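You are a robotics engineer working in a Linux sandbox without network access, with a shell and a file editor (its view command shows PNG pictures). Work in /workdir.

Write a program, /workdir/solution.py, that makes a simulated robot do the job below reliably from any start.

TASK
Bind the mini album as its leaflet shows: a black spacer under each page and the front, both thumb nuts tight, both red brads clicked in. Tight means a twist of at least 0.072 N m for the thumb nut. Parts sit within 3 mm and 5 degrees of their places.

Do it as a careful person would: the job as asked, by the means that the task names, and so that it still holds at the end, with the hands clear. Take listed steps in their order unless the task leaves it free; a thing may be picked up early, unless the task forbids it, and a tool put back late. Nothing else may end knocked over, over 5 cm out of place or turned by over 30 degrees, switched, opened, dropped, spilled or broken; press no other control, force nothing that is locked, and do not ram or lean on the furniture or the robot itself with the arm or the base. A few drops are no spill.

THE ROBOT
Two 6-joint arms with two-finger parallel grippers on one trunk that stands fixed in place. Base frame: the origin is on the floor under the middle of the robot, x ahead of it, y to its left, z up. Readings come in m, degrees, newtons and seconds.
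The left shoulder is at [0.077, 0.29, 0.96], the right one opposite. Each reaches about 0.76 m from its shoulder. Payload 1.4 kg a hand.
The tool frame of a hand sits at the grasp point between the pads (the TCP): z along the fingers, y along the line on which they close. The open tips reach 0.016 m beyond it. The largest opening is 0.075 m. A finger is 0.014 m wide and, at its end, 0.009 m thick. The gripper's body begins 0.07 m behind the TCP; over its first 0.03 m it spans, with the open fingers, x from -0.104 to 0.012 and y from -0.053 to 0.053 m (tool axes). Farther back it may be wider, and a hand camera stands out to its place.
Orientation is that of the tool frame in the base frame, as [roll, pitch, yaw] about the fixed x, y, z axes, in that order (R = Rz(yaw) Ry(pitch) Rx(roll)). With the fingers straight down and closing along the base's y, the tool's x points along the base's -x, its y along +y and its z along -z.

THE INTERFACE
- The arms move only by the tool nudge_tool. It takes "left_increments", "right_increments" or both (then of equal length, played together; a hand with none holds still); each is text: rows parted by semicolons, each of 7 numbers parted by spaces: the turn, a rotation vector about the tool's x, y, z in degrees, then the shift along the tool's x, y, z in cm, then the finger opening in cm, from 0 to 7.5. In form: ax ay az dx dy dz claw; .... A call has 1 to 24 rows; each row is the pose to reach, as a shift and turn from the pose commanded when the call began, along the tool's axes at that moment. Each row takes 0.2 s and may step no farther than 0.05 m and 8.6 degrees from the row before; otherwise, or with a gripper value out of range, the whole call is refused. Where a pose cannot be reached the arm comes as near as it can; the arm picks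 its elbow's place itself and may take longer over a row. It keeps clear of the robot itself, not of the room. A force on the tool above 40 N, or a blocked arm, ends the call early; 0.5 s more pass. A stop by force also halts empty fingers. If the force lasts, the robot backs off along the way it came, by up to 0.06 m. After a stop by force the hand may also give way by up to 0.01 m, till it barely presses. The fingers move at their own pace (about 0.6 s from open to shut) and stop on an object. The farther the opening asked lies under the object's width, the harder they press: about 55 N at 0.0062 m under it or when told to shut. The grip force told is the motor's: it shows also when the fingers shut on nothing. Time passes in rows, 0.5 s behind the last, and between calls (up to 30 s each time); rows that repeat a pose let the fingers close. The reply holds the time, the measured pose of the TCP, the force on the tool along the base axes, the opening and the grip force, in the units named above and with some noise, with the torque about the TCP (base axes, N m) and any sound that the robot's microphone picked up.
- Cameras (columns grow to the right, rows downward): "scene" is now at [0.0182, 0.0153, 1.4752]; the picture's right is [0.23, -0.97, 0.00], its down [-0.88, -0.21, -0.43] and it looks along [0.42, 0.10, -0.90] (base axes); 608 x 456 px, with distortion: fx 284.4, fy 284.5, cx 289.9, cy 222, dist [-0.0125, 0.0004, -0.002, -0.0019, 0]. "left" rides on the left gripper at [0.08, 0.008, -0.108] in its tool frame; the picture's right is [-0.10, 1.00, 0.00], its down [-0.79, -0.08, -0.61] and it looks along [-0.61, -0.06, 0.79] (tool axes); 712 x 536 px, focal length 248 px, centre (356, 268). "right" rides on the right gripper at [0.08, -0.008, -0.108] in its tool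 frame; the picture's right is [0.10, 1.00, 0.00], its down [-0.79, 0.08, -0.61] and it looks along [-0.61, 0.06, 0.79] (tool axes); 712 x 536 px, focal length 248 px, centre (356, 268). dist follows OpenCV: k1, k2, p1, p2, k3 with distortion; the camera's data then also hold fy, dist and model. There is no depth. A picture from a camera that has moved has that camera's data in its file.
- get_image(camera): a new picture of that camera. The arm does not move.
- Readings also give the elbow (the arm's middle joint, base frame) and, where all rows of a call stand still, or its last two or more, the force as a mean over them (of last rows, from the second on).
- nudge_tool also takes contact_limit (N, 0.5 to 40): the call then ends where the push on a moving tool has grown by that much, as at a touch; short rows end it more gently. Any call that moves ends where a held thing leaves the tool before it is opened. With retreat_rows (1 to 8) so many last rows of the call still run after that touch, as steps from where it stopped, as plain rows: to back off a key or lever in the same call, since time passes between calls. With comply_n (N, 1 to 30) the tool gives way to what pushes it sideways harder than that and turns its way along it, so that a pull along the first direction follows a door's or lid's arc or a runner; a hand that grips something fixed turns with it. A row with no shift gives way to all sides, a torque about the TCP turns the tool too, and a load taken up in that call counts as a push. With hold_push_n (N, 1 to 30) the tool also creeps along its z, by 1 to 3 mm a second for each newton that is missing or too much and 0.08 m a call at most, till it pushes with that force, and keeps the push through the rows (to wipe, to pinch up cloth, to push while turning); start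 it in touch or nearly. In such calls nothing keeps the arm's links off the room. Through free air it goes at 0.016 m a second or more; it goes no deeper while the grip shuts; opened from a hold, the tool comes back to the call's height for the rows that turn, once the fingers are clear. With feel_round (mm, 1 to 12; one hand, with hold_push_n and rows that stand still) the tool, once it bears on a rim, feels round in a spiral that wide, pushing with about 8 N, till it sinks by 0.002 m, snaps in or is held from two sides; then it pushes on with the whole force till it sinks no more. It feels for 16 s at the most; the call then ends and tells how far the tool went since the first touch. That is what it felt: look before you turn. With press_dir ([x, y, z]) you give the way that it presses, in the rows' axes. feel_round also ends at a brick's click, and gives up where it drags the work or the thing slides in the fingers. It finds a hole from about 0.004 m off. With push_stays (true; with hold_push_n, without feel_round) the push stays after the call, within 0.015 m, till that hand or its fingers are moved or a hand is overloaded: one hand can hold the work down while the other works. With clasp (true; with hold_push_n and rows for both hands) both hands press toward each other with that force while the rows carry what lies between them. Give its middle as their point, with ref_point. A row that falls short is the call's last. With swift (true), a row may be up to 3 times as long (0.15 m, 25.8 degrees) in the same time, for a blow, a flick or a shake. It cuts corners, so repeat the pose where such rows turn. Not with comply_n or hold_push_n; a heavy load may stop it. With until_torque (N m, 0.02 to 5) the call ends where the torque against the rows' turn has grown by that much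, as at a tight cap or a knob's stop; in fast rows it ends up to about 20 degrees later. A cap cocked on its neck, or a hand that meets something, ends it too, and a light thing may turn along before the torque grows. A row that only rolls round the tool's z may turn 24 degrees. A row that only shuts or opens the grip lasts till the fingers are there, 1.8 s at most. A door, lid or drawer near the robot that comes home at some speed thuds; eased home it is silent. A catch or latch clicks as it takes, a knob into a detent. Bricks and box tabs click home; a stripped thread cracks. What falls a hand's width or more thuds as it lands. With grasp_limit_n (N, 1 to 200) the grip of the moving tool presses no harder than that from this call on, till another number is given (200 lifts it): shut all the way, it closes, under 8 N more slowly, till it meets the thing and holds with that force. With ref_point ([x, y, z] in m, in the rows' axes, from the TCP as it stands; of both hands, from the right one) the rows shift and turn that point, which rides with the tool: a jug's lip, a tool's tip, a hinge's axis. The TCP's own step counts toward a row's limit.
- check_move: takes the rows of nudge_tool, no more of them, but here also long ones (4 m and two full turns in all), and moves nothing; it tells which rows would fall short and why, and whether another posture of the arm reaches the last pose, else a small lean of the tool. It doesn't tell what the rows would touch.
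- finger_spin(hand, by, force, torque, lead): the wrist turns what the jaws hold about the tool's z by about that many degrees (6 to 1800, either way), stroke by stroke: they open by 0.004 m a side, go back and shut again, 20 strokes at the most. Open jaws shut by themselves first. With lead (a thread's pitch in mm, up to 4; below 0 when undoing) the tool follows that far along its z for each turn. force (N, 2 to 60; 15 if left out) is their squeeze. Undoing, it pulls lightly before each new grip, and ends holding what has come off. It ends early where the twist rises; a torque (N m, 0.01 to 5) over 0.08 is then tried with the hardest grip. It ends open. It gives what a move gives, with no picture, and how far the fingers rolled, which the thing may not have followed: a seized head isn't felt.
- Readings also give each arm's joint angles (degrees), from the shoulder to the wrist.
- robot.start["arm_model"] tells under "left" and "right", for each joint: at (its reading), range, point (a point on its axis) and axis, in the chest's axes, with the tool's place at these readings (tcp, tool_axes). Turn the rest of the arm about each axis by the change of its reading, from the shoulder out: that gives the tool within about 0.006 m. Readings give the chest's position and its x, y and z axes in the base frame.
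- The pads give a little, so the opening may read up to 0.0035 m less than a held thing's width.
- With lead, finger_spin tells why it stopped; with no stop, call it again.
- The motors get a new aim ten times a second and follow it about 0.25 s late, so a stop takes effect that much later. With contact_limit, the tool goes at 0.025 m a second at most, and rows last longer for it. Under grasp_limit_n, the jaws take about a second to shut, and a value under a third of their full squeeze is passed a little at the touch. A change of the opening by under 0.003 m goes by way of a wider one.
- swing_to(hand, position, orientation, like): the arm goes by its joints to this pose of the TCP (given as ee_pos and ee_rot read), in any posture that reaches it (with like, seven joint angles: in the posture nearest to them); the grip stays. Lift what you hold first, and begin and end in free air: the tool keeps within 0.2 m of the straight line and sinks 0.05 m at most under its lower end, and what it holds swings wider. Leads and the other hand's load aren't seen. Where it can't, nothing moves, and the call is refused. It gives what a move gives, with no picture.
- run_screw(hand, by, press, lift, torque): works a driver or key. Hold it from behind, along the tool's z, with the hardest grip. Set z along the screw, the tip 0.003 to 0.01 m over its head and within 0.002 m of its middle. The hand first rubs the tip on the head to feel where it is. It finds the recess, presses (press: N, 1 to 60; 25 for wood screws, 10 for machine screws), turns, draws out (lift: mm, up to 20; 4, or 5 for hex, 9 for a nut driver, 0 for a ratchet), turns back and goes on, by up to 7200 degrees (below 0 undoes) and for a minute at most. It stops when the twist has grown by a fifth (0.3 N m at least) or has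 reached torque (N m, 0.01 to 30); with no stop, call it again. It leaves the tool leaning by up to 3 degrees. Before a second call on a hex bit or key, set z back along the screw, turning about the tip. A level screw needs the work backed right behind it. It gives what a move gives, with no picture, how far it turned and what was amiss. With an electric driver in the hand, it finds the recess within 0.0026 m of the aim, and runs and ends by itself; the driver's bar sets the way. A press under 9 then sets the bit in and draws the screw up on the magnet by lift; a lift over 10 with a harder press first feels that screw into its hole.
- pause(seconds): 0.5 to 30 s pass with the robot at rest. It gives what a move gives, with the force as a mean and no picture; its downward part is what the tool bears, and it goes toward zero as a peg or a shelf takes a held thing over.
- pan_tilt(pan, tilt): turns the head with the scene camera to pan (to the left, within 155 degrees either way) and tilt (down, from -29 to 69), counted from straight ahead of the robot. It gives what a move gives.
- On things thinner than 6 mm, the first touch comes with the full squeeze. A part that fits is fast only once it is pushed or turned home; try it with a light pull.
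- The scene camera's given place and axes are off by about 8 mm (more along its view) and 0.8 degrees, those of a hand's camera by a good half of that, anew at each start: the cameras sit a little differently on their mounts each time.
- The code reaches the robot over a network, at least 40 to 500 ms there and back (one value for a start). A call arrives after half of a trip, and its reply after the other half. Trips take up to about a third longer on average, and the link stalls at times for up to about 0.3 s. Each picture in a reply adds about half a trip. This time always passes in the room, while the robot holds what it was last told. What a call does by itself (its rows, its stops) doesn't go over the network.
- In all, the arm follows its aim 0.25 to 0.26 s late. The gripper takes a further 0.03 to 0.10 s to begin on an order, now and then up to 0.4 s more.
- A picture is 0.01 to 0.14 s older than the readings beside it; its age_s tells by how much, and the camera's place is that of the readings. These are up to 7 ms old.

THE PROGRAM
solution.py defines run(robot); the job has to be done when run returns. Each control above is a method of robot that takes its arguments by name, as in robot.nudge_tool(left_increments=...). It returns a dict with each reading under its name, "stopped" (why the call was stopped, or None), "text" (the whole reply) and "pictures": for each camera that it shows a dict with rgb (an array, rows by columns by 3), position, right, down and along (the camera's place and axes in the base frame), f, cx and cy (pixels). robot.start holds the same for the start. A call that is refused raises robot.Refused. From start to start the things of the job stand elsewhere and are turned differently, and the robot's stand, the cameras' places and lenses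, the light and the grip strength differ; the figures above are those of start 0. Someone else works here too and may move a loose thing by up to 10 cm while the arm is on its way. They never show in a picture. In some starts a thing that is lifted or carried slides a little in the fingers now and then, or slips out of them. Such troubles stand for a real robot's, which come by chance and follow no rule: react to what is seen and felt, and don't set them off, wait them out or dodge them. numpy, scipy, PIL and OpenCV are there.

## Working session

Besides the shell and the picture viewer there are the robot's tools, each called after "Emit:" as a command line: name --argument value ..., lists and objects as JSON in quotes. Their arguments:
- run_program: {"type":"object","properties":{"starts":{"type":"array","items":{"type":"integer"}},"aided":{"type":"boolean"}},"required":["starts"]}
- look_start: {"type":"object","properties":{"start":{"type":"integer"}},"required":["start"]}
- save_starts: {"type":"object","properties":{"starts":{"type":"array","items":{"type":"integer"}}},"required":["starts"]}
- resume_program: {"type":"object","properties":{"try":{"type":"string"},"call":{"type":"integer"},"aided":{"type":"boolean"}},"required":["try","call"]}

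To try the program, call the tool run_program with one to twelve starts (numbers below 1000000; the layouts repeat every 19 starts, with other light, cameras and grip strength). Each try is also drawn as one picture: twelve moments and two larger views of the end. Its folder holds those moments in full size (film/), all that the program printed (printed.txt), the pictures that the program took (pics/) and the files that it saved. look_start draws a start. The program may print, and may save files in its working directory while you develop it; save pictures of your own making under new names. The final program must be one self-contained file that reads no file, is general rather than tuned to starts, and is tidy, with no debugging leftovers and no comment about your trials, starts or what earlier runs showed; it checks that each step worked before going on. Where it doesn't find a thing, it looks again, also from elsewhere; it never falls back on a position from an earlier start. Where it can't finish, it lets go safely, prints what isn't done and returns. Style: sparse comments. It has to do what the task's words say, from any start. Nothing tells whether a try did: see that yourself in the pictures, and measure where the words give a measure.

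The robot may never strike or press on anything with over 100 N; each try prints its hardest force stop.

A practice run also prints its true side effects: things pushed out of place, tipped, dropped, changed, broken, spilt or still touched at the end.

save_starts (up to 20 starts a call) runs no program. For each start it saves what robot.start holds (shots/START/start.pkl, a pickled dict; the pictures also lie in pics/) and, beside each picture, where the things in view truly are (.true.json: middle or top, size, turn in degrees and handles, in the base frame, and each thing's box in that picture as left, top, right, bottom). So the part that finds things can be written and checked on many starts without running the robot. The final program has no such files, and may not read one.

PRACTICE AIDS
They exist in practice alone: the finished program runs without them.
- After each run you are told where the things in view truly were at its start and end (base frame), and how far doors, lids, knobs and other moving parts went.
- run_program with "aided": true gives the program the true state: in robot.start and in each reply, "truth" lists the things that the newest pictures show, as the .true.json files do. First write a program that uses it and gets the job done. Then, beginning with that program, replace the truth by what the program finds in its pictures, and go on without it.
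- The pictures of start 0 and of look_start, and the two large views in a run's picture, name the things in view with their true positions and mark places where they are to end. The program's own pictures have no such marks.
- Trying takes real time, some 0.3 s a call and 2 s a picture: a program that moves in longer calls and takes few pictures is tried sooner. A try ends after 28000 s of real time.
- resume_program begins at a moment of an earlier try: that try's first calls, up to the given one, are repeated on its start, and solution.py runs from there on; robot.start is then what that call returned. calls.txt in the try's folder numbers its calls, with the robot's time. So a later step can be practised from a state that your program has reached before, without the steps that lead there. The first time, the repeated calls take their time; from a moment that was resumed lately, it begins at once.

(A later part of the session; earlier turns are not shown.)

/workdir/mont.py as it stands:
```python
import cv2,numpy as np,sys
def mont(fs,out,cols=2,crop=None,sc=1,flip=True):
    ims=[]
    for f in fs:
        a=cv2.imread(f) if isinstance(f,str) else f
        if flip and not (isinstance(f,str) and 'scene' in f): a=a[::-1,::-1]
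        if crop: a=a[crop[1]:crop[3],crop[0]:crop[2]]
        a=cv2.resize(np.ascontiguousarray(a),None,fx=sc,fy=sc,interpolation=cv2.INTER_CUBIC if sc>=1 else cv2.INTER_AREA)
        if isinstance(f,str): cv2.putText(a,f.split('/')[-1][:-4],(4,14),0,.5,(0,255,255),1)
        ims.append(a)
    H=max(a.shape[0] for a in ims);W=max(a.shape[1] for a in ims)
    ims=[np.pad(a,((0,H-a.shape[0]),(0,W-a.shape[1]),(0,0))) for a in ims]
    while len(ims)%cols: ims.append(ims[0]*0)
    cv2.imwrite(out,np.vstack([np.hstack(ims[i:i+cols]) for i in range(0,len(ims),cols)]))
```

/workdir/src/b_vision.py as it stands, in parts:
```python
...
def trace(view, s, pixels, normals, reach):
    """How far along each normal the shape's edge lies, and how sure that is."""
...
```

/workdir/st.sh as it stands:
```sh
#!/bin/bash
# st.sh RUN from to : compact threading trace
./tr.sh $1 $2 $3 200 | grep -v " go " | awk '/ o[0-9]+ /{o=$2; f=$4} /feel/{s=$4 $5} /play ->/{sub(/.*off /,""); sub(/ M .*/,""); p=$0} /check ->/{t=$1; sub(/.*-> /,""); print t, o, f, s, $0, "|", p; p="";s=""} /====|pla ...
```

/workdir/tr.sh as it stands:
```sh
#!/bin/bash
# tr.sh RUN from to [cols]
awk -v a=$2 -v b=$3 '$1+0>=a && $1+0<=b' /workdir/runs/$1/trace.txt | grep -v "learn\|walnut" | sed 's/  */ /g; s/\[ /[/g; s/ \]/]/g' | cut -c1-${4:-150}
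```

```bash
cd /workdir; ./tr.sh 017_start30 940 956 200 | grep -v " lock " | cut -c1-190; echo ...; ./tr.sh 017_start30 1008 1036 200 | grep -v " lock " | cut -c1-190
```

```text
 940 play -> None off [-0.81 -0.78 0.27] [-0.33 0.48 0.2] F [1.3, -1.7, 1.5] M [0.07, 0.03, 0.03] w 16.1 f 1.3 
 940 turn -> 0.18 a 18 sum 2167 head -4.9 g 36.6
 942 play -> None off [-1.18 0.18 0.32] [-0.47 0.61 0.31] F [0.0, -0.7, 0.3] M [-0.02, -0.01, 0.07] w 16.1 f 1.3 
 942 turn -> 0.27 a 18 sum 2184 head -22.6 g 36.5
 944 play -> None off [-1.47 0.4 0.22] [-0.34 0.23 0.4] F [2.7, -2.7, 0.6] M [0.05, 0.0, 0.07] w 16.1 f 1.3 
 944 turn -> 0.37 a 18 sum 2202 head -40.2 g 36.5
 946 play -> None off [-1.17 0.42 0.14] [-0.22 0.24 0.9] F [5.8, -5.6, 0.7] M [0.06, 0.06, 0.16] w 16.1 f 1.3 
 946 turn -> 0.88 a 18 sum 2219 head -57.4 g 36.4
 948 play -> None off [-1.28 0.69 0.05] [-0.5 0.07 1.31] F [2.3, -3.9, 0.2] M [-0.08, -0.16, 0.17] w 16.1 f 1.3 
 948 turn -> 1.29 a 18 sum 2236 head -74.1 g 36.4
 951 play -> None off [-1.97 0.19 0.12] [-0.44 0.18 1.61] F [5.5, -5.9, 0.1] M [0.03, 0.08, 0.37] w 16.5 f 1.3 
 951 turn -> 1.60 a 18 sum 2252 head -90.5 g 37.7
 952 grip -> w 26.6 f 0.1
 954 go -> [376. 16. 819.] x1 off [0.99 -1.12 1.29] [-0.07 -0.05 -0.41] F [0.2, 0.0, -0.7] w 26.6
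 954 TRUE front [0.7 -0.7 31.] y-46 t3 | nut [-39.6 22.6 38.] y161 t3 | back [-0. 0. 19.] y-46 t3
 954 o140 brass 0.83 35 [-0.12 0.11 -1.93 -0.04 -0.07 0.] 
 954 nut_height -> 0.07 hand [1.74 2.08 32.67] head -92
 954 screw_on ==== nut call 463
 954 plan -> nut cost 28 right grip [-6. -2. 20.] tilt 35
...
 1008 go -> [386. -48. 822.] x1 off [0.04 0.05 -0.47] [-0.02 0.1 -0.09] F [-2.8, -2.6, -0.9] w 16.3
 1010 go -> [426. -46. 822.] x1 off [-0.07 -0.84 -1.63] [0.12 0.34 -0.13] F [-3.0, -2.1, 0.3] w 16.3
 1011 go -> [426. -46. 811.] x1 off [0.39 -0.91 0.89] [-0.13 0.19 -0.01] F [-0.2, -1.1, 1.0] w 16.3
 1011 TRUE front [0.7 -0.7 29.] y-45 t0 | nut [42.4 19.8 57.] y-150 t0 | nut [-40.3 20.5 37.] y163 t0 | back [-0. 0. 18.] y-45 t0
 1011 o150 brass 0.48 23 [0.01 -0. -0.97 0. 0.01 0.] 
 1011 check -> [-0.03 -0.64 18.42 -0.46 -0.42 47.07]
 1011 check_knob -> [-0.3 -0.71 17.97 -0.46 -0.42 47.07]
 1014 go -> [427. -46. 807.] x1 off [-1.51 -0.19 -2.14] [-0.39 0.12 0.01] F [-1.8, -1.1, -0.2] w 16.3
 1014 TRUE front [0.7 -0.7 29.] y-45 t0 | nut [43.1 19.1 49.] y-150 t0 | nut [-40.3 20.5 37.] y163 t0 | back [-0. 0. 18.] y-45 t0
 1014 o151 brass 0.7 23 [0.02 -0.01 -0.7 0.01 0.01 -0.] 
 1014 check -> [-0.65 -1.33 10.33 -0.5 -0.62 47.2]
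 1014 check_knob -> [-0.69 -1.35 10.25 -0.5 -0.62 47.2]
 1014 feel sway [2. 2.]
 1020 play -> None off [-2.33 -1.06 -1.95] [0.1 0.57 0.03] F [-1.0, -2.5, 2.4] M [0.07, 0.01, 0.03] w 16.3 f 2.4 
 1020 TRUE front [0.7 -0.7 29.] y-45 t0 | nut [43.1 19.1 46.] y-150 t1 | nut [-40.3 20.5 37.] y163 t0 | back [-0. 0. 18.] y-45 t0
 1020 o152 brass 0.65 23 [0.01 -0.01 -0.4 0. 0.01 0.] 
 1020 check -> [-0.78 -1.36 6.62 0.02 -0.49 47.05]
 1020 check_knob -> [-1.22 -1.47 5.88 0.02 -0.49 47.05]
 1026 play -> None off [-0.07 -0.62 -3.97] [-0.25 1.35 0.31] F [7.7, 4.4, -1.8] M [-0.08, 0.07, 0.07] w 16.3 f 1.3 
 1026 turn -> 0.30 a 206 sum 206 head -102.7 g 50.1
 1028 grip -> w 36.3 f 0.1
 1031 play -> None off [-0.33 2.73 2.61] [0.81 -0.08 0.03] F [2.2, 1.7, -0.6] M [0.02, 0.01, -0.03] w 36.3 f 0.0 
 1031 TRUE front [0.7 0.7 31.] y-47 t2 | nut [41. 19.8 43.] y5 t2 | nut [-38.9 23.3 40.] y160 t2 | back [-0. 1.4 20.] y-47 t2
 1031 o153 brass 0.98 45 [0.09 -0.23 -0.11 0.08 0.03 -0.] 
 1031 nut_height -> 5.89 hand [-1.14 1.14 5.85] head 104
 1036 grip -> w 17.3 f 9.4
```

```bash
cd /workdir; cat > an60.py <<'E'
import re,glob,numpy as np
np.set_printoptions(suppress=True,precision=1,linewidth=200)
def arr(s): return np.array([float(x) for x in re.findall(r'-?\d+\.?\d*(?:e-?\d+)?',s)])
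rows=[]
for f in sorted(glob.glob('runs/01[67]_start*/trace.txt')):
    tr=None;cum=np.zeros(3);k=0;load=0
    for l in open(f):
        if '====' in l: cum=np.zeros(3);k=0;kind=l.split()[3];load=0
        if 'TRUE' in l: tr=l
        if ' feel ' in l: load=1
        if ' check ->' in l: c=arr(l.split('->')[1])[:3]
        if 'check_knob ->' in l and kind=='nut' and tr:
            e=arr(l.split('->')[1])[:3]; cum+=e-c
            P=[(p.split()[0],arr(p)) for p in tr.split('TRUE')[1].split('|')]
            back=[p for n,p in P if n=='back']; nuts=[p for n,p in P if n=='nut']
            if not back or not nuts: continue
            n=max(nuts,key=lambda p:p[2]); t=n[:3]-back[0][:3]*(1,1,0)-(np.sign(n[0])*40,20.5,37.65)
            rows.append((f[5:16],np.sign(n[0]),k,load,e-t,e-cum-t,t)); k+=1
for s in (-1,1):
  for load in (0,1):
    R=[r for r in rows if r[1]==s and r[3]==load and r[2]<4]
    A=np.array([r[4] for r in R]);B=np.array([r[5] for r in R])
    print(s,load,len(R),'with',A.mean(0),A.std(0),abs(A).max(0),'without',B.mean(0),B.std(0),abs(B).max(0))
for r in rows:
    if r[2]==2: print(r[0],r[1],r[4],r[5],r[6])
E
python3 an60.py
```

```text
-1 0 34 with [-0.4 -0.  -0.1] [1.3 0.7 2.1] [3.5 1.6 5. ] without [-0.3  0.   0.1] [1.5 0.7 2.6] [4.  1.8 5.4]
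-1 1 26 with [-0.6  0.  -0.3] [1.3 1.1 2.6] [4.  2.2 6. ] without [-0.4  0.1  0.1] [1.5 1.  3. ] [4.  2.5 5.8]
1 0 32 with [-0.7  0.7 -0.3] [0.9 0.6 0.8] [3.8 1.7 1.7] without [-0.9  0.6 -0.5] [0.9 0.6 0.8] [3.5 1.7 2.2]
1 1 21 with [-1.1  0.3 -0.5] [0.9 0.4 0.9] [4.3 1.3 2.5] without [-1.2  0.3 -0.7] [0.8 0.4 0.6] [3.6 1.1 1.7]
016_start1/ -1.0 [-4.  -1.7 -6. ] [-4.  -1.7 -5.8] [ 4.6 -2.1  8.4]
016_start10 1.0 [-0.4 -0.5 -0.5] [-0.4 -0.5 -0.4] [0.3 0.  4.4]
016_start2/ 1.0 [ 0.   0.3 -1.1] [-0.1  0.3 -1.3] [-0.4 -0.7  5.4]
016_start4/ 1.0 [-1.2 -0.3 -0.7] [-1.1 -0.2 -0.5] [0.3 0.  4.4]
016_start5/ -1.0 [-2.9 -1.  -6. ] [-2.7 -1.  -5.5] [ 4.6 -2.1  8.4]
016_start5/ -1.0 [-1.  -1.2 -0.2] [-0.6 -1.1  0.4] [0.4 0.7 4.4]
016_start8/ 1.0 [-0.4 -0.2  1. ] [-0.4 -0.2  1. ] [0.3 0.  4.4]
016_start9/ -1.0 [-2.  -0.1 -2.9] [-2.7 -0.4 -4.2] [ 0.4 -0.7  5.4]
017_start19 -1.0 [-0.3 -0.  -0.6] [-0.   0.1 -0.1] [-0.3  0.   4.4]
017_start19 1.0 [-0.9  0.7 -2.3] [-0.2  0.8 -1.2] [ 1.  -2.1  8.4]
017_start19 1.0 [-1.1  0.9 -1.5] [-0.8  0.9 -1.2] [ 1.  -2.1  8.4]
017_start20 -1.0 [-0.5  2.  -1.6] [-0.5  1.5 -0.8] [ 0.4 -0.7  5.4]
017_start20 1.0 [-1.1  0.1 -0.5] [-1.2  0.1 -0.6] [0.3 0.  4.4]
017_start21 -1.0 [-0.1 -0.1  1.7] [-0.3 -0.1  1.5] [-0.3  0.   4.4]
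017_start21 1.0 [-1.8  0.5 -0.1] [-2.   0.5 -0.4] [0.3 0.  4.4]
017_start22 -1.0 [-0.2 -0.5  1.1] [ 0.1 -0.4  1.7] [-0.3  2.8  8.4]
017_start22 -1.0 [ 0.4 -0.4  2.2] [ 0.7 -0.3  2.7] [0.4 2.1 8.4]
017_start22 1.0 [-1.8  0.5 -0.8] [-1.9  0.5 -1. ] [-1.1  0.   8.4]
017_start24 -1.0 [-0.2 -0.7  2. ] [ 0.7 -0.4  3.5] [-1.   3.5  8.4]
017_start24 -1.0 [-1.2  0.3  0.8] [-1.2  0.3  0.8] [ 0.4 -0.7  4.4]
017_start24 1.0 [-0.7 -0.1 -0.6] [-0.6 -0.1 -0.6] [-1.1 -1.4  8.4]
017_start25 -1.0 [ 0.3  1.  -0.7] [ 0.3  0.8 -0.4] [-0.3 -1.4  8.4]
017_start25 1.0 [-1.4  0.5 -0.4] [-1.5  0.5 -0.5] [0.3 1.4 8.4]
017_start26 -1.0 [1.2 0.4 1.8] [1.3 0.4 1.8] [-0.3  0.   4.4]
017_start26 1.0 [-1.   0.7 -0.5] [-1.3  0.6 -0.9] [-0.4 -2.1  8.4]
017_start27 -1.0 [ 0.7 -0.6  2.8] [ 1.6 -0.3  4.3] [-0.3  0.   4.4]
017_start27 1.0 [-0.9  0.7 -1.2] [-1.3  0.6 -1.7] [-0.4 -0.7  5.4]
017_start28 -1.0 [-0.5  2.2 -0.9] [-0.5  2.5 -1.4] [-0.3  0.   5.4]
017_start28 1.0 [-1.3  0.4  0.9] [-1.9  0.3  0. ] [0.3 0.  4.4]
017_start29 -1.0 [-0.7  0.6 -0.1] [-0.3  0.7  0.7] [ 0.4 -0.7  4.4]
017_start29 1.0 [0.  0.2 0. ] [-0.1  0.1 -0.1] [-0.4 -0.7  4.4]
017_start30 -1.0 [-0.3  1.8  0.4] [-0.3  1.9  0.2] [ 1.1 -2.8  8.4]
017_start30 1.0 [-4.3 -0.1 -2.5] [-3.6  0.1 -1.2] [ 3.1 -1.4  8.4]
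```

```bash
cd /workdir; ./tr.sh 017_start30 975 1008 200 | cut -c1-170; cat ov.py; python3 ov.py 017_start30 147,148,149,150,151,152 
```

```text
 975 grip -> w 16.5 f 50.2
 977 go -> [619. -83. 756.] x1 off [0.99 0.28 -0.86] [-0.04 0.09 -0.08] F [1.2, 0.4, -1.5] w 16.5
 979 go -> [620. -83. 822.] x1 off [-0.61 -0.14 1.31] [-0. 0.01 0.08] F [-0.3, -0.5, -1.9] w 16.5
 981 go -> [384. -50. 822.] x1 off [0.06 -0. -0.65] [-0.02 -0.36 -0.25] F [2.7, 1.6, -0.5] w 16.5
 983 go -> [384. -50. 805.] x1 off [-0.35 -0.41 -2.49] [0. 0.07 0.24] F [-0.6, 0.3, 0.1] w 16.5
 983 TRUE front [0.7 -0.7 31.] y-46 t3 | nut [15.6 -9.9 49.] y-151 t0 | nut [-39.6 22.6 38.] y161 t3 | back [-0. 0. 19.] y-46 t3
 983 lock [0. 0. 1.25] 0.88
 983 o145 brass 0.84 25 [-0.01 0.02 -0.85 -0.02 0. -0.] 
 983 check -> [-23.76 -28.58 9.08 2.97 -1.04 48.1]
 985 go -> [384. -50. 796.] x1 off [-0.02 0.93 0.69] [-0.36 0.42 -0.28] F [0.4, -1.5, -1.2] w 16.5
 985 TRUE front [0.7 -0.7 31.] y-46 t3 | nut [14.8 -7.8 44.] y-152 t3 | nut [-39.6 22.6 38.] y161 t3 | back [-0. 0. 19.] y-46 t3
 985 lock [0. 0. 0.75] 0.9
 985 o146 brass 0.8 25 [-0.01 0.01 -0.26 0. -0.04 0.] 
 985 check -> [-24.5 -27.01 3.33 -0.09 0.16 46.33]
 988 play -> None off [-0.91 -2. -0.94] [-0.81 0.02 -0.19] F [-0.6, 0.3, 1.2] M [0.0, 0.04, 0.02] w 16.5 f 1.0 
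 991 grip -> w 27.4 f 0.0
 992 go -> [383. -50. 818.] x2 off [0.69 1.24 2.72] [-0.58 0.6 -0.19] F [0.2, 0.0, -1.5] w 27.4
 992 screw_on ==== nut call 486
 992 plan -> nut cost 18 right grip [0. -0. 19.] tilt 0
 997 go -> [388. -49. 822.] x1 off [-0.3 2.82 -1.61] [-1.28 1.13 -0.78] F [0.8, 2.6, -0.2] w 36.5
 998 go -> [388. -49. 810.] x1 off [0.57 -2.26 1.95] [0.02 0.05 -0.21] F [-2.0, -0.6, -0.1] w 36.5
 998 TRUE front [0.7 -0.7 31.] y-46 t3 | nut [14.1 -9.9 39.] y-153 t3 | nut [-39.6 22.6 38.] y161 t3 | back [-0. 0. 19.] y-46 t3
 998 lock [-1.33 2. 0.] 0.78
 998 o147 brass 0.85 39 [-0.62 -0.87 -0. -0.01 0. 0.] 
 998 sight_knob -> True [385.7 -47.6 773.1] yaw 0.0 lean 0.0 sd [0.34 0.32 0.1]
 1001 go -> [386. -48. 799.] x1 off [-0.39 -0.27 -1.78] [-0.27 -0.06 -0.22] F [1.3, -0.5, 1.1] w 36.5
 1001 TRUE front [0.7 -0.7 31.] y-46 t3 | nut [14.1 -9.9 39.] y-153 t3 | nut [-39.6 22.6 38.] y161 t3 | back [-0. 0. 19.] y-46 t3
 1001 lock [-1.33 0. 0.] 0.81
 1001 o148 brass 0.88 43 [1.18 0.44 -0.01 -0.01 0.02 0.] 
 1001 sight_knob -> True [385.6 -47.2 773.1] yaw 0.0 lean 0.0 sd [0.33 0.31 0.1]
 1003 go -> [386. -47. 792.] x1 off [-0.36 0.54 0.57] [0.09 -0.05 0.29] F [-0.6, 0.5, 0.6] w 36.5
 1003 TRUE front [0.7 -0.7 31.] y-46 t3 | nut [14.1 -9.9 39.] y-153 t3 | nut [-39.6 22.6 38.] y162 t3 | back [-0. 0. 19.] y-46 t3
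 1003 lock [-0.67 0. 0.] 0.82
 1003 o149 brass 0.98 44 [0.51 -0.21 -0. -0.01 0.01 -0.] 
 1003 sight_knob -> True [385.5 -47.4 773.1] yaw 0.0 lean 0.0 sd [0.33 0.31 0.1]
 1005 grip -> w 16.3 f 50.2
 1007 go -> [385. -48. 804.] x1 off [1.08 -0.46 1.07] [0.42 -0.17 -0.15] F [0.5, 0.2, -1.6] w 16.3
 1008 go -> [386. -48. 822.] x1 off [0.04 0.05 -0.47] [-0.02 0.1 -0.09] F [-2.8, -2.6, -0.9] w 16.3
# ov.py RUN n,n,n [x0 y0 x1 y1] [scale] [cols]
import sys,cv2,numpy as np
from mont import mont
a=sys.argv
d=a[1];ns=[int(x) for x in a[2].split(',')]
crop=tuple(int(x) for x in a[3:7]) if len(a)>6 else None
sc=float(a[7]) if len(a)>7 else .5;cols=int(a[8]) if len(a)>8 else 3
mont([f'runs/{d}/o{n:03d}.jpg' for n in ns],'v/a.png',cols,crop,sc,False)
print(cv2.imread('v/a.png').shape,cv2.imread(f'runs/{d}/o{ns[0]:03d}.jpg').shape)
(842, 1536, 3) (842, 1024, 3)
```

View /workdir/v/a.png

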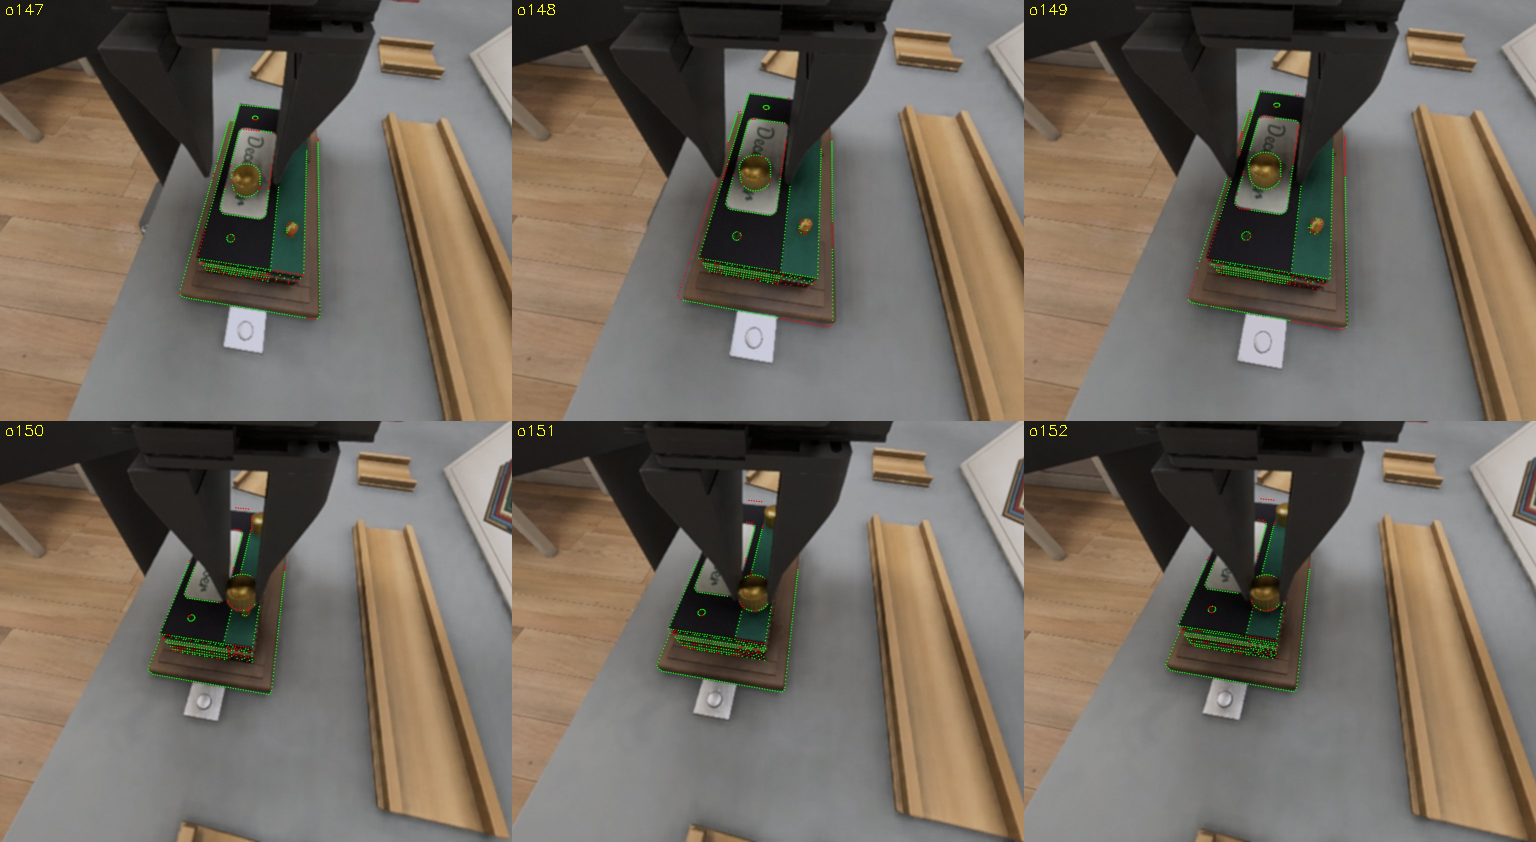

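```bash
cd /workdir; for f in runs/*/trace.txt; do n=$(grep -c "====" $f); l=$(grep "STOPPED" $f | sed 's/  */ /g' | cut -c1-90 | tr '\n' ';'); [ -n "$l" ] && echo "$f $n $l"; done | cut -c1-260; for r in 008 009 010 011 012 013 014 015 016 017; do echo -n "$r:$(ls -d runs/${r}_* 2>/dev/null | wc -l) "; done
```

```text
runs/009_start0/trace.txt 2  166 STOPPED stopped in row 4 (right hand): the held thing left the tool; the commanded po;
runs/009_start7/trace.txt 25  309 STOPPED stopped in row 4 (right hand): the force on the tool passed its limit at 40 N;
runs/012_start0/trace.txt 21  1232 STOPPED the jaws are shut, and hold nothing; 1301 STOPPED the grip shut on nothing; 1316 STOPPED the jaws are shut, and hold nothing; 1384 STOPPED the grip shut on nothing; 1400 STOPPED the jaws are shut, and hold nothing;
runs/012_start3/trace.txt 25  1063 STOPPED the arm has no room for the strokes; 1108 STOPPED the grip shut on nothing; 1131 STOPPED the jaws are shut, and hold nothing; 1225 STOPPED the grip shut on nothing; 1248 STOPPED the jaws are shut, and hold nothing; 12
runs/013_start0/trace.txt 10  154 STOPPED stopped in row 7 (left hand): the force on the tool passed its limit at 54 N ; 156 STOPPED stopped in row 5 (left hand): the force on the tool passed its limit at 45 N ; 157 STOPPED stopped in row 5 (left hand): the fo
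runs/013_start16/trace.txt 5  300 STOPPED stopped in row 8 (left hand): the arm was blocked (hand on something outside); 363 STOPPED stopped in row 8 (left hand): the arm was blocked; the commanded pose is now ;
runs/013_start18/trace.txt 4  361 STOPPED stopped in row 8 (left hand): the arm was blocked (hand on something outside);
runs/014_start0/trace.txt 4  380 STOPPED stopped in row 16 (right hand): the held thing left the tool; the commanded p;
runs/014_start15/trace.txt 4  355 STOPPED stopped in row 20 (right hand): the held thing left the tool; the commanded p; 415 STOPPED stopped in row 2 (right hand): the held thing left the tool; the commanded po;
runs/014_start7/trace.txt 3  328 STOPPED stopped in row 9 (right hand): the held thing left the tool; the commanded po;
runs/015_start3/trace.txt 3  344 STOPPED stopped in row 9 (right hand): the held thing left the tool; the commanded po;
runs/015_start7/trace.txt 4  387 STOPPED stopped in row 17 (right hand): the held thing left the tool; the commanded p;
runs/017_start23/trace.txt 3  146 STOPPED stopped in row 15 (right hand): the held thing left the tool; the commanded p;
008:2 009:4 010:1 011:1 012:8 013:12 014:12 015:12 016:8 017:12 
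```

```bash
cd /workdir; ./tr.sh 017_start23 117 230 200 | grep -v " lock " | cut -c1-200 | head -70; ls runs/017_start23 | head; ls runs/017_start23/film
```

```text
 117 go -> [395. 5. 792.] x1 off [-0.17 -0.11 1.09] [-0.23 0.2 0.12] F [-1.0, 0.2, -1.5] w 24.8
 117 TRUE back [-0. 0. 18.] y-45 t0
 117 o022 black 0.88 176 [-0.36 -0.4 1.55 -0.36 0.26 -0.25] 
 117 seated -> True [-0.43 -0.63 1.28 -0.17 0.27 -0.25]
 117 bind ==== blue call 50
 117 plan -> blue cost 8 right grip [3. -0. 12.] tilt 10
 119 go -> [394. 5. 814.] x1 off [0.52 0.58 0.66] [0.12 -0.11 -0.04] F [-1.5, -2.1, -1.9] w 74.6
 124 go -> [278. 143. 814.] x1 off [-0.83 1.05 -0.14] [0.12 -0.06 0.11] F [0.7, 1.2, 0.6] w 74.6
 125 go -> [278. 143. 805.] x1 off [-0.86 -0.5 -0.35] [0.1 0.08 0.31] F [3.6, 8.0, -0.6] w 74.6
 125 TRUE back [-0. 0. 18.] y-45 t0
 125 o023 blue 0.98 335 [0.02 0. 0.02 -0.06 0.01 0.01] (2 fits)
 125 sight -> True [286.3 143.5 749.8] yaw -129.1 lean 0.7
 127 go -> [285. 141. 776.] x1 off [0.41 -0.62 0.25] [-0.29 0.08 -0.06] F [-2.9, -4.5, 0.9] w 74.6
 127 TRUE back [-0. 0. 18.] y-45 t0
 127 o024 blue 0.94 391 [1.12 -0.68 -0.9 0.1 -0.18 0.04] (7 fits)
 127 sight -> True [285.1 143.1 748.9] yaw -129.0 lean 0.5
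 129 go -> [283. 141. 761.] x1 off [-0.03 -1.38 -1.3] [-0.02 0.12 0.04] F [2.7, 3.7, 0.0] w 74.6
 131 grip -> w 56.5 f 49.7
 132 grip -> w 74.8 f 0.1
 132 take -> False
 132 bind ==== blue call 59
 132 plan -> blue cost 8 right grip [3. -0. 12.] tilt 10
 134 go -> [283. 141. 806.] x1 off [1.15 1.22 1.4] [0.22 -0.2 -0.07] F [0.6, 1.2, -1.5] w 74.8
 134 TRUE back [-0. 0. 18.] y-45 t0
 134 o025 blue 0.99 343 [0.02 -0.01 0.02 0.05 -0. 0.] (2 fits)
 134 sight -> True [286.7 142.8 749.2] yaw -129.0 lean 0.6
 136 go -> [285. 141. 775.] x1 off [-1.1 -0.57 0.85] [0.01 -0.03 -0.07] F [-0.2, 0.6, 1.0] w 74.8
 136 TRUE back [-0. 0. 18.] y-45 t0
 136 o026 blue 0.95 387 [0.74 0.1 -0.43 -0.05 -0.14 0.02] 
 136 sight -> True [286.3 142.2 748.8] yaw -129.0 lean 0.5
 138 go -> [285. 140. 761.] x1 off [-1.06 -0.7 -1.6] [-0.44 0.13 -0.1] F [-1.6, -2.3, 1.2] w 74.8
 139 grip -> w 56.7 f 49.6
 139 take -> True
 141 go -> [284. 140. 772.] x1 off [1.83 1.35 1.48] [0.49 -0.02 -0.05] F [-0.9, -1.9, -0.8] w 56.7
 143 go -> [286. 141. 814.] x1 off [-0.17 -1.16 -1.33] [-0.22 0.05 0.08] F [-0.9, 0.0, -1.1] w 56.7
 146 TEXT stopped in row 15 (right hand): the held thing left the tool; the commanded pose is now the measured one
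 146 STOPPED stopped in row 15 (right hand): the held thing left the tool; the commanded pose is now the measured one
 146 go TROUBLE the right arm was stopped: stopped in row 15 (right hand): the held thing left the tool; the commanded pose is now the measured one
 146 bind TROUBLE the right arm was stopped: stopped in row 15 (right hand): the held thing left the tool; the commanded pose is now the measured one
 146 recover blue
 148 go -> [371. -31. 826.] x1 off [1.86 0.04 -1.68] [-0. 0.14 -0.08] F [-3.9, -2.0, -0.9] w 0.0
 148 recover -> None
 148 find blue
 150 go -> [373. -31. 856.] x1 off [-0.33 -0.35 -0.89] [-0.14 0.14 0.04] F [-0.8, -0.1, -1.9] w 0.0
 155 go -> [259. -362. 984.] x1 off [-3.39 1.32 0.21] [-0.1 -0. -0.17] F [-0.5, 1.0, -1.2] w 0.0
 157 TEXT left hand out of reach, approached as far as the arm can: row 6 (row 6: the arm would meet the robot's body; short by 0.025 m and 5.0 degrees)
 157 go TROUBLE the left arm falls short of a pose
 157 find TROUBLE the left arm falls short of a pose
 157 recover blue
 158 grip -> w 74.9 f 0.0
 158 recover -> None
 158 find blue
 159 TEXT left hand out of reach, approached as far as the arm can: row 1 (row 1: the arm would meet the robot's body; short by 0.011 m and 2.0 degrees)
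 159 go TROUBLE the left arm falls short of a pose
 159 find TROUBLE the left arm falls short of a pose
 159 recover blue
 160 grip -> w 74.9 f 0.2
 160 recover -> None
 160 find blue
 161 TEXT left hand out of reach, approached as far as the arm can: row 1 (row 1: the arm would meet the robot's body; short by 0.012 m and 2.0 degrees)
 161 go TROUBLE the left arm falls short of a pose
 161 find TROUBLE the left arm falls short of a pose
 161 recover blue
 162 grip -> w 74.9 f 0.0
 162 recover -> None
 162 find blue
 163 TEXT left hand out of reach, approached as far as the arm can: row 1 (row 1: the arm would meet the robot's body; short by 0.012 m and 2.0 degrees)
 163 go TROUBLE the left arm falls short of a pose
 163 find TROUBLE the left arm falls short of a pose
 163 recover blue
calls.txt
film
film.png
log.pkl
o001.jpg
o006.jpg
o007.jpg
o012.jpg
o013.jpg
o014.jpg
00_0s.png
01_22s.png
02_36s.png
03_53s.png
04_69s.png
05_81s.png
06_104s.png
07_117s.png
08_131s.png
09_148s.png
10_165s.png
11_175s.png
```

```bash
cd /workdir; for a in "009_start0 166" "014_start0 380" "014_start15 355" "014_start7 328" "015_start3 344" "015_start7 387"; do set -- $a; echo "== $1"; grep "====" runs/$1/trace.txt | awk '{printf "%s:%s ", $4, $1} END{print ""}';  ./tr.sh $1 $(($2-14)) $2 130 | grep "go ->\|grip\|STOPPED\|play" | tail -5; done
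```

```text
== 009_start0
spacer:84 blue:114 
 153 go -> [333. 6. 828.] x7 off [5.96 5.78 -1.33] [1.36 -1.2 -0.29] F [4.3, 3.2, 9.5] w 57.4
 164 go -> [333. 6. 828.] x7 off [-0.5 1.08 1.27] [0.17 0.05 0.07] F [4.9, 4.4, -1.8] w 47.8
 166 STOPPED stopped in row 4 (right hand): the held thing left the tool; the commanded pose is now the measured one
== 014_start0
nut:56 nut:73 nut:107 nut:383 
 367 play -> False off [-7.11 1.5 -0.72] [0.55 2.06 0.46] F [1.5, 3.2, 0.3] M [-0.05, 0.01, -0.01] w 36.2 f 0.0 
 371 go -> [352. 16. 827.] x3 off [0.6 -0.45 0.83] [-0. 0.03 -0.15] F [1.3, -0.1, -0.4] w 36.2
 374 grip -> w 17.1 f 14.4
 380 STOPPED stopped in row 16 (right hand): the held thing left the tool; the commanded pose is now the measured one
 380 play TROUBLE the right arm was stopped: stopped in row 16 (right hand): the held thing left the tool; the commanded pose is n
== 014_start15
nut:56 nut:87 nut:358 nut:418 
 342 play -> False off [-5.85 3.48 3.1] [1.35 1.47 0.64] F [0.0, -0.9, -0.1] M [0.04, -0.02, -0.06] w 35.8 f 0.0 
 347 go -> [365. 14. 823.] x3 off [-0.03 -0.37 1.06] [0.06 -0.18 -0.2] F [-0.4, -0.1, -0.3] w 35.8
 349 grip -> w 17.2 f 11.8
 355 STOPPED stopped in row 20 (right hand): the held thing left the tool; the commanded pose is now the measured one
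 355 play TROUBLE the right arm was stopped: stopped in row 20 (right hand): the held thing left the tool; the commanded pose is n
== 014_start7
nut:54 nut:90 nut:332 
 319 play -> False off [-0.34 -0.94 -0.26] [-0.47 0.32 -0.16] F [4.3, 7.1, -1.2] M [-0.07, 0.03, -0.07] w 35.9 f 0.0 
 322 go -> [358. 20. 815.] x2 off [-0.04 -0.15 2.36] [0.06 -0.12 0.11] F [1.0, 2.0, -1.5] w 35.9
 325 grip -> w 16.8 f 10.5
 328 STOPPED stopped in row 9 (right hand): the held thing left the tool; the commanded pose is now the measured one
 328 play TROUBLE the right arm was stopped: stopped in row 9 (right hand): the held thing left the tool; the commanded pose is no
== 015_start3
nut:57 nut:95 nut:348 
 334 go -> [369. 26. 820.] x1 off [0.32 -0.33 -1.08] [0.02 0.01 -0.42] F [1.3, 2.5, -0.6] w 35.9
 336 grip -> w 16.4 f 33.6
 342 play -> False off [1.92 0. -0.12] [-0.38 -0.34 0.93] F [-1.1, -2.2, 0.9] M [0.0, 0.07, 0.24] w 16.8 f 1.3 0.09
 344 STOPPED stopped in row 9 (right hand): the held thing left the tool; the commanded pose is now the measured one
 344 play TROUBLE the right arm was stopped: stopped in row 9 (right hand): the held thing left the tool; the commanded pose is no
== 015_start7
nut:54 nut:63 nut:90 nut:390 
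 376 go -> [358. 20. 816.] x1 off [0.7 -0.63 0.91] [0.23 0.36 0.11] F [-0.7, -0.9, -0.1] w 36.2
 378 grip -> w 16.2 f 51.0
 383 play -> False off [0.52 0.22 -0.72] [-0.16 -0.85 1.48] F [0.0, -2.6, 2.3] M [-0.08, 0.04, 0.38] w 16.1 f 1.3 0.09
 387 STOPPED stopped in row 17 (right hand): the held thing left the tool; the commanded pose is now the measured one
 387 play TROUBLE the right arm was stopped: stopped in row 17 (right hand): the held thing left the tool; the commanded pose is n
```

```bash
cd /workdir; python3 -c "
import cv2,numpy as np
a=[cv2.imread('runs/017_start23/film/'+n) for n in ('08_131s.png','09_148s.png','11_175s.png')]
print(a[0].shape); cv2.imwrite('v/a.png',np.hstack(a))"
```

```text
(400, 640, 3)
```

View /workdir/v/a.png

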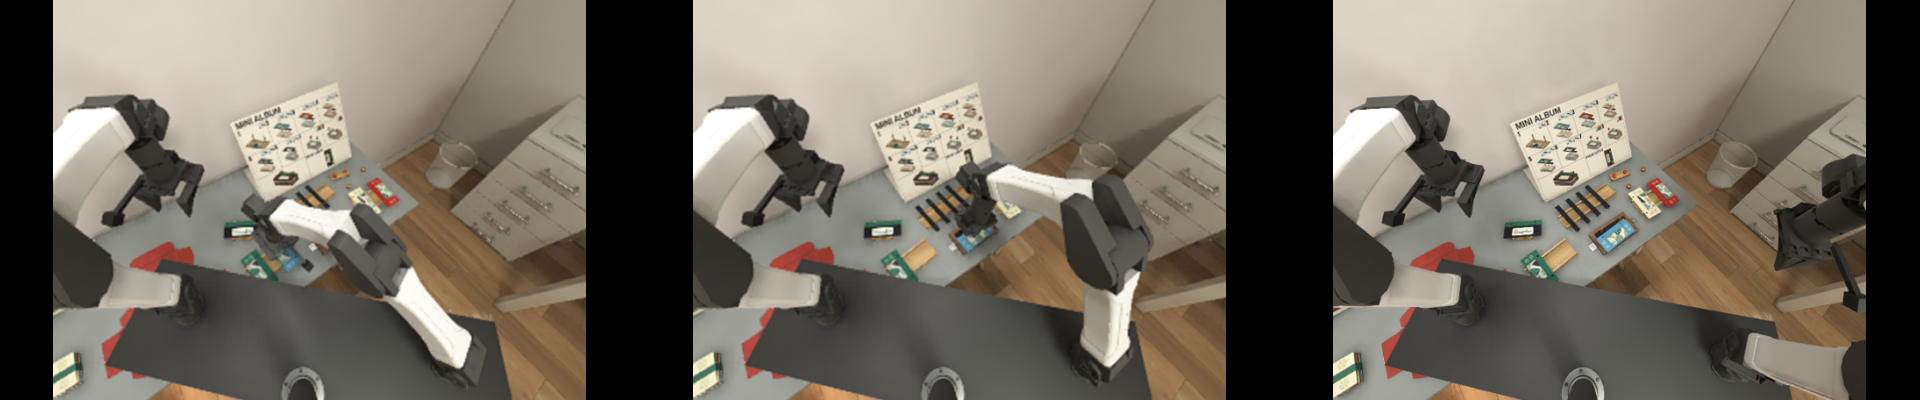

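```bash
cd /workdir; ./st.sh 017_start24 702 950 | cut -c1-170 | head -48
```

```text
 702 seated -> True [-1.05 0.36 1.79 0.73 1.06 0.49]
 702 bind ==== front call 399
 702 plan -> front cost 6 left grip [-3. 0. 12.] tilt 10
720 o126 0.93  [-0.29 -24.27 9.63 -0.3 -23.51 9.13] | 
722 o127 0.94  [-0.5 0.48 5.6 -0.5 -0.17 4.9] | 
728 o128 0.94 [2.52.5] [-0.93 0.25 -0.62 -0.93 0.6 -1.69] | [-0.74 1.58 -2.32] [0.27 0.43 0.29] F [-2.9, 1.1, -1.1]
734 o129 0.92 [1.71.8] [-0.22 0.24 -5.03 -0.22 0.57 -4.61] | [0.07 0.15 -0.36] [0.01 -0.07 0.23] F [-1.1, -0.9, -1.2]
741 o130 0.91 [3.13.1] [-0.64 0.1 -5.19 -0.64 0.21 -4.88] | [-0.65 -0.41 -0.47] [-0.3 -0.1 0.07] F [-4.0, 2.7, -1.1]
747 o131 0.92 [2.52.5] [-1.17 0.62 -6.54 -1.19 0.88 -4.71] | [-0.2 -0.1 0.35] [-0.23 0.06 0.04] F [-1.4, 1.9, 0.0]
753 o132 0.92 [1.71.8] [-0.75 0.49 -5.23 -0.76 0.75 -5.7] | [-0.83 0.78 -0.72] [0.24 0.14 0.2] F [-3.4, 3.3, -0.3]
760 o133 0.91 [3.13.1] [-0.71 0.78 -5.9 -0.71 0.95 -6.51] | [-0.99 1.09 -0.44] [-0.15 0.19 0.16] F [-2.3, 1.9, 1.1]
766 o134 0.92 [2.52.5] [-0.8 0.11 -5.15 -0.8 0.24 -5.35] | [-0.32 -0.02 0.66] [-0.3 0.07 0.03] F [1.1, -1.4, -0.1]
772 o135 0.92 [1.71.8] [0.28 0.46 -5.35 0.28 0.59 -5.62] | [0.17 1.04 -0.47] [-0.04 0.06 0.13] F [1.7, -2.5, 1.1]
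778 o136 0.93 [3.13.1] [-0.06 0.08 -4.85 -0.06 0.34 -4.93] | [0.3 0.1 0.52] [-0. 0.11 0.19] F [3.3, -2.5, -0.5]
784 o137 0.92 [2.52.5] [-0.34 -0.32 -4.82 -0.34 -0.13 -4.98] | [-0.14 0.03 0.12] [-0.23 0.18 0.13] F [3.3, -3.6, -0.8]
791 o138 0.92 [1.71.8] [-0.35 0.25 -5.71 -0.35 0.49 -5.61] | [-0.33 0.47 -0.91] [-0.06 0.03 0.17] F [2.9, -3.8, 2.3]
797 o139 0.93 [3.13.1] [-0.22 0.07 -4.57 -0.22 0.25 -4.47] | [0.02 -0.13 1.21] [-0.1 0.05 0.15] F [4.6, -5.1, -1.4]
803 o140 0.91 [2.52.5] [-2.33 -1.92 4.05 -2.39 -1.53 0.85] | [-1.31 0.33 -1.14] [-0.07 0.36 0.05] F [-5.9, 6.6, 0.6]
809 o141 0.94 [1.71.8] [-1.39 -1.7 3.65 -1.39 -1.7 4.24] | [-1.45 -3.37 2.12] [-0.51 -0.13 -0.03] F [-1.3, 1.1, 2.2]
816 o142 0.94 [3.13.1] [-1.41 -0.85 5.34 -1.41 -0.83 5.43] | [-2.07 -1.33 4.2] [-0.3 0.03 0.1] F [-2.1, 3.3, -0.5]
822 o143 0.93 [2.52.5] [-1.28 -0.39 2.77 -1.28 -0.12 2.33] | [-2.07 0.43 1.87] [-0.12 0.27 0.26] F [-3.7, 1.6, 0.7]
828 o144 0.93 [1.71.8] [-1.36 -0.65 3.29 -1.36 -0.52 2.68] | [-2.04 -0.96 2.06] [-0.2 0.5 0.16] F [3.2, -4.0, 1.1]
834 o145 0.92 [3.13.1] [-1.44 -0.69 2.79 -1.45 -0.6 2.12] | [-3.2 -1.36 1.4] [-0.33 0.52 0.08] F [1.1, -2.4, 0.1]
840 o146 0.93 [2.52.5] [-1.36 -0.94 2.4 -1.37 -0.9 1.63] | [-3.23 -1.77 0.87] [-0.5 0.57 0.06] F [1.7, -2.5, 3.2]
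847 o147 0.92 [1.71.8] [-1.42 -0.77 2.83 -1.43 -0.58 1.9] | [-3.17 -1.14 1.25] [-0.22 0.73 0.17] F [0.2, 0.5, 2.4]
853 o148 0.91 [3.13.1] [-1.34 -0.6 2.37 -1.35 -0.59 1.21] | [-3.42 -1.04 0.72] [-0.39 0.85 0.05] F [-2.7, 2.2, 1.2]
859 o149 0.92 [2.52.5] [-1.43 -1.01 2.68 -1.43 -1. 2.01] | [-3.48 -1.99 1.22] [-0.4 0.42 0.01] F [-0.9, 0.2, 1.3]
865 o150 0.92 [1.71.8] [-1.44 -0.84 2.87 -1.44 -0.79 1.97] | [-3.61 -1.08 1.31] [-0.2 0.68 0.02] F [-1.2, 2.0, 0.1]
871 o151 0.92 [3.13.1] [-1.44 -0.69 2.2 -1.44 -0.59 1.39] | [-3.89 -0.59 0.31] [-0.18 0.63 0.08] F [-4.3, 3.5, 0.9]
878 o152 0.92 [2.52.5] [-1.52 -0.7 2.82 -1.52 -0.59 2.28] | [-3.75 -0.47 1.47] [-0.08 0.37 0.08] F [0.5, 0.0, -0.1]
884 o153 0.92 [1.71.8] [-1.48 -0.6 2.27 -1.49 -0.37 1.13] | [-4.14 -0.26 0.51] [-0.01 0.87 0.17] F [2.0, -3.1, 1.8]
890 o154 0.91 [3.13.1] [-1.52 -1.1 2.48 -1.53 -0.85 1.36] | [-4.01 -1.01 0.69] [-0.31 0.82 0.18] F [1.6, -3.3, 2.4]
896 o155 0.91 [2.52.5] [-1.6 -1.08 3.21 -1.6 -1.07 2.14] | [-3.84 -1.35 1.61] [-0.54 0.8 -0.05] F [1.9, -1.9, 0.0]
902 o156 0.93 [1.71.8] [-1.69 -0.77 2.36 -1.69 -0.56 1.49] | [-4.45 -0.34 0.62] [-0.24 0.66 0.15] F [-7.2, 7.7, 2.1]
908 o157 0.92 [3.13.1] [-1.52 -0.65 2.79 -1.53 -0.75 1.9] | [-3.66 -0.85 1.39] [-0.14 0.61 -0.05] F [6.3, -5.1, 2.0]
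 920 bind ==== front call 482
 920 plan -> front cost 6 left grip [-3. 0. 12.] tilt 10
934 o161 0.94  [0.91 -22.05 13.27 0.91 -22.32 13.63] | 
936 o162 0.95  [0.45 -0.16 8.82 0.4 -0.21 6.] | 
942 o163 0.9 [2.52.5] [-0.99 0.32 -8.69 -0.99 0.55 -8.42] | [-1.59 0.27 -8.67] [-0.26 0.26 0.06] F [2.6, -3.5, -1.1]
 947 seated -> True [-1.08 0.42 0.71 1.14 1.1 0.02]
 947 screw_on ==== nut call 501
 947 plan -> nut cost 32 right grip [-7. -2. 19.] tilt 40
```

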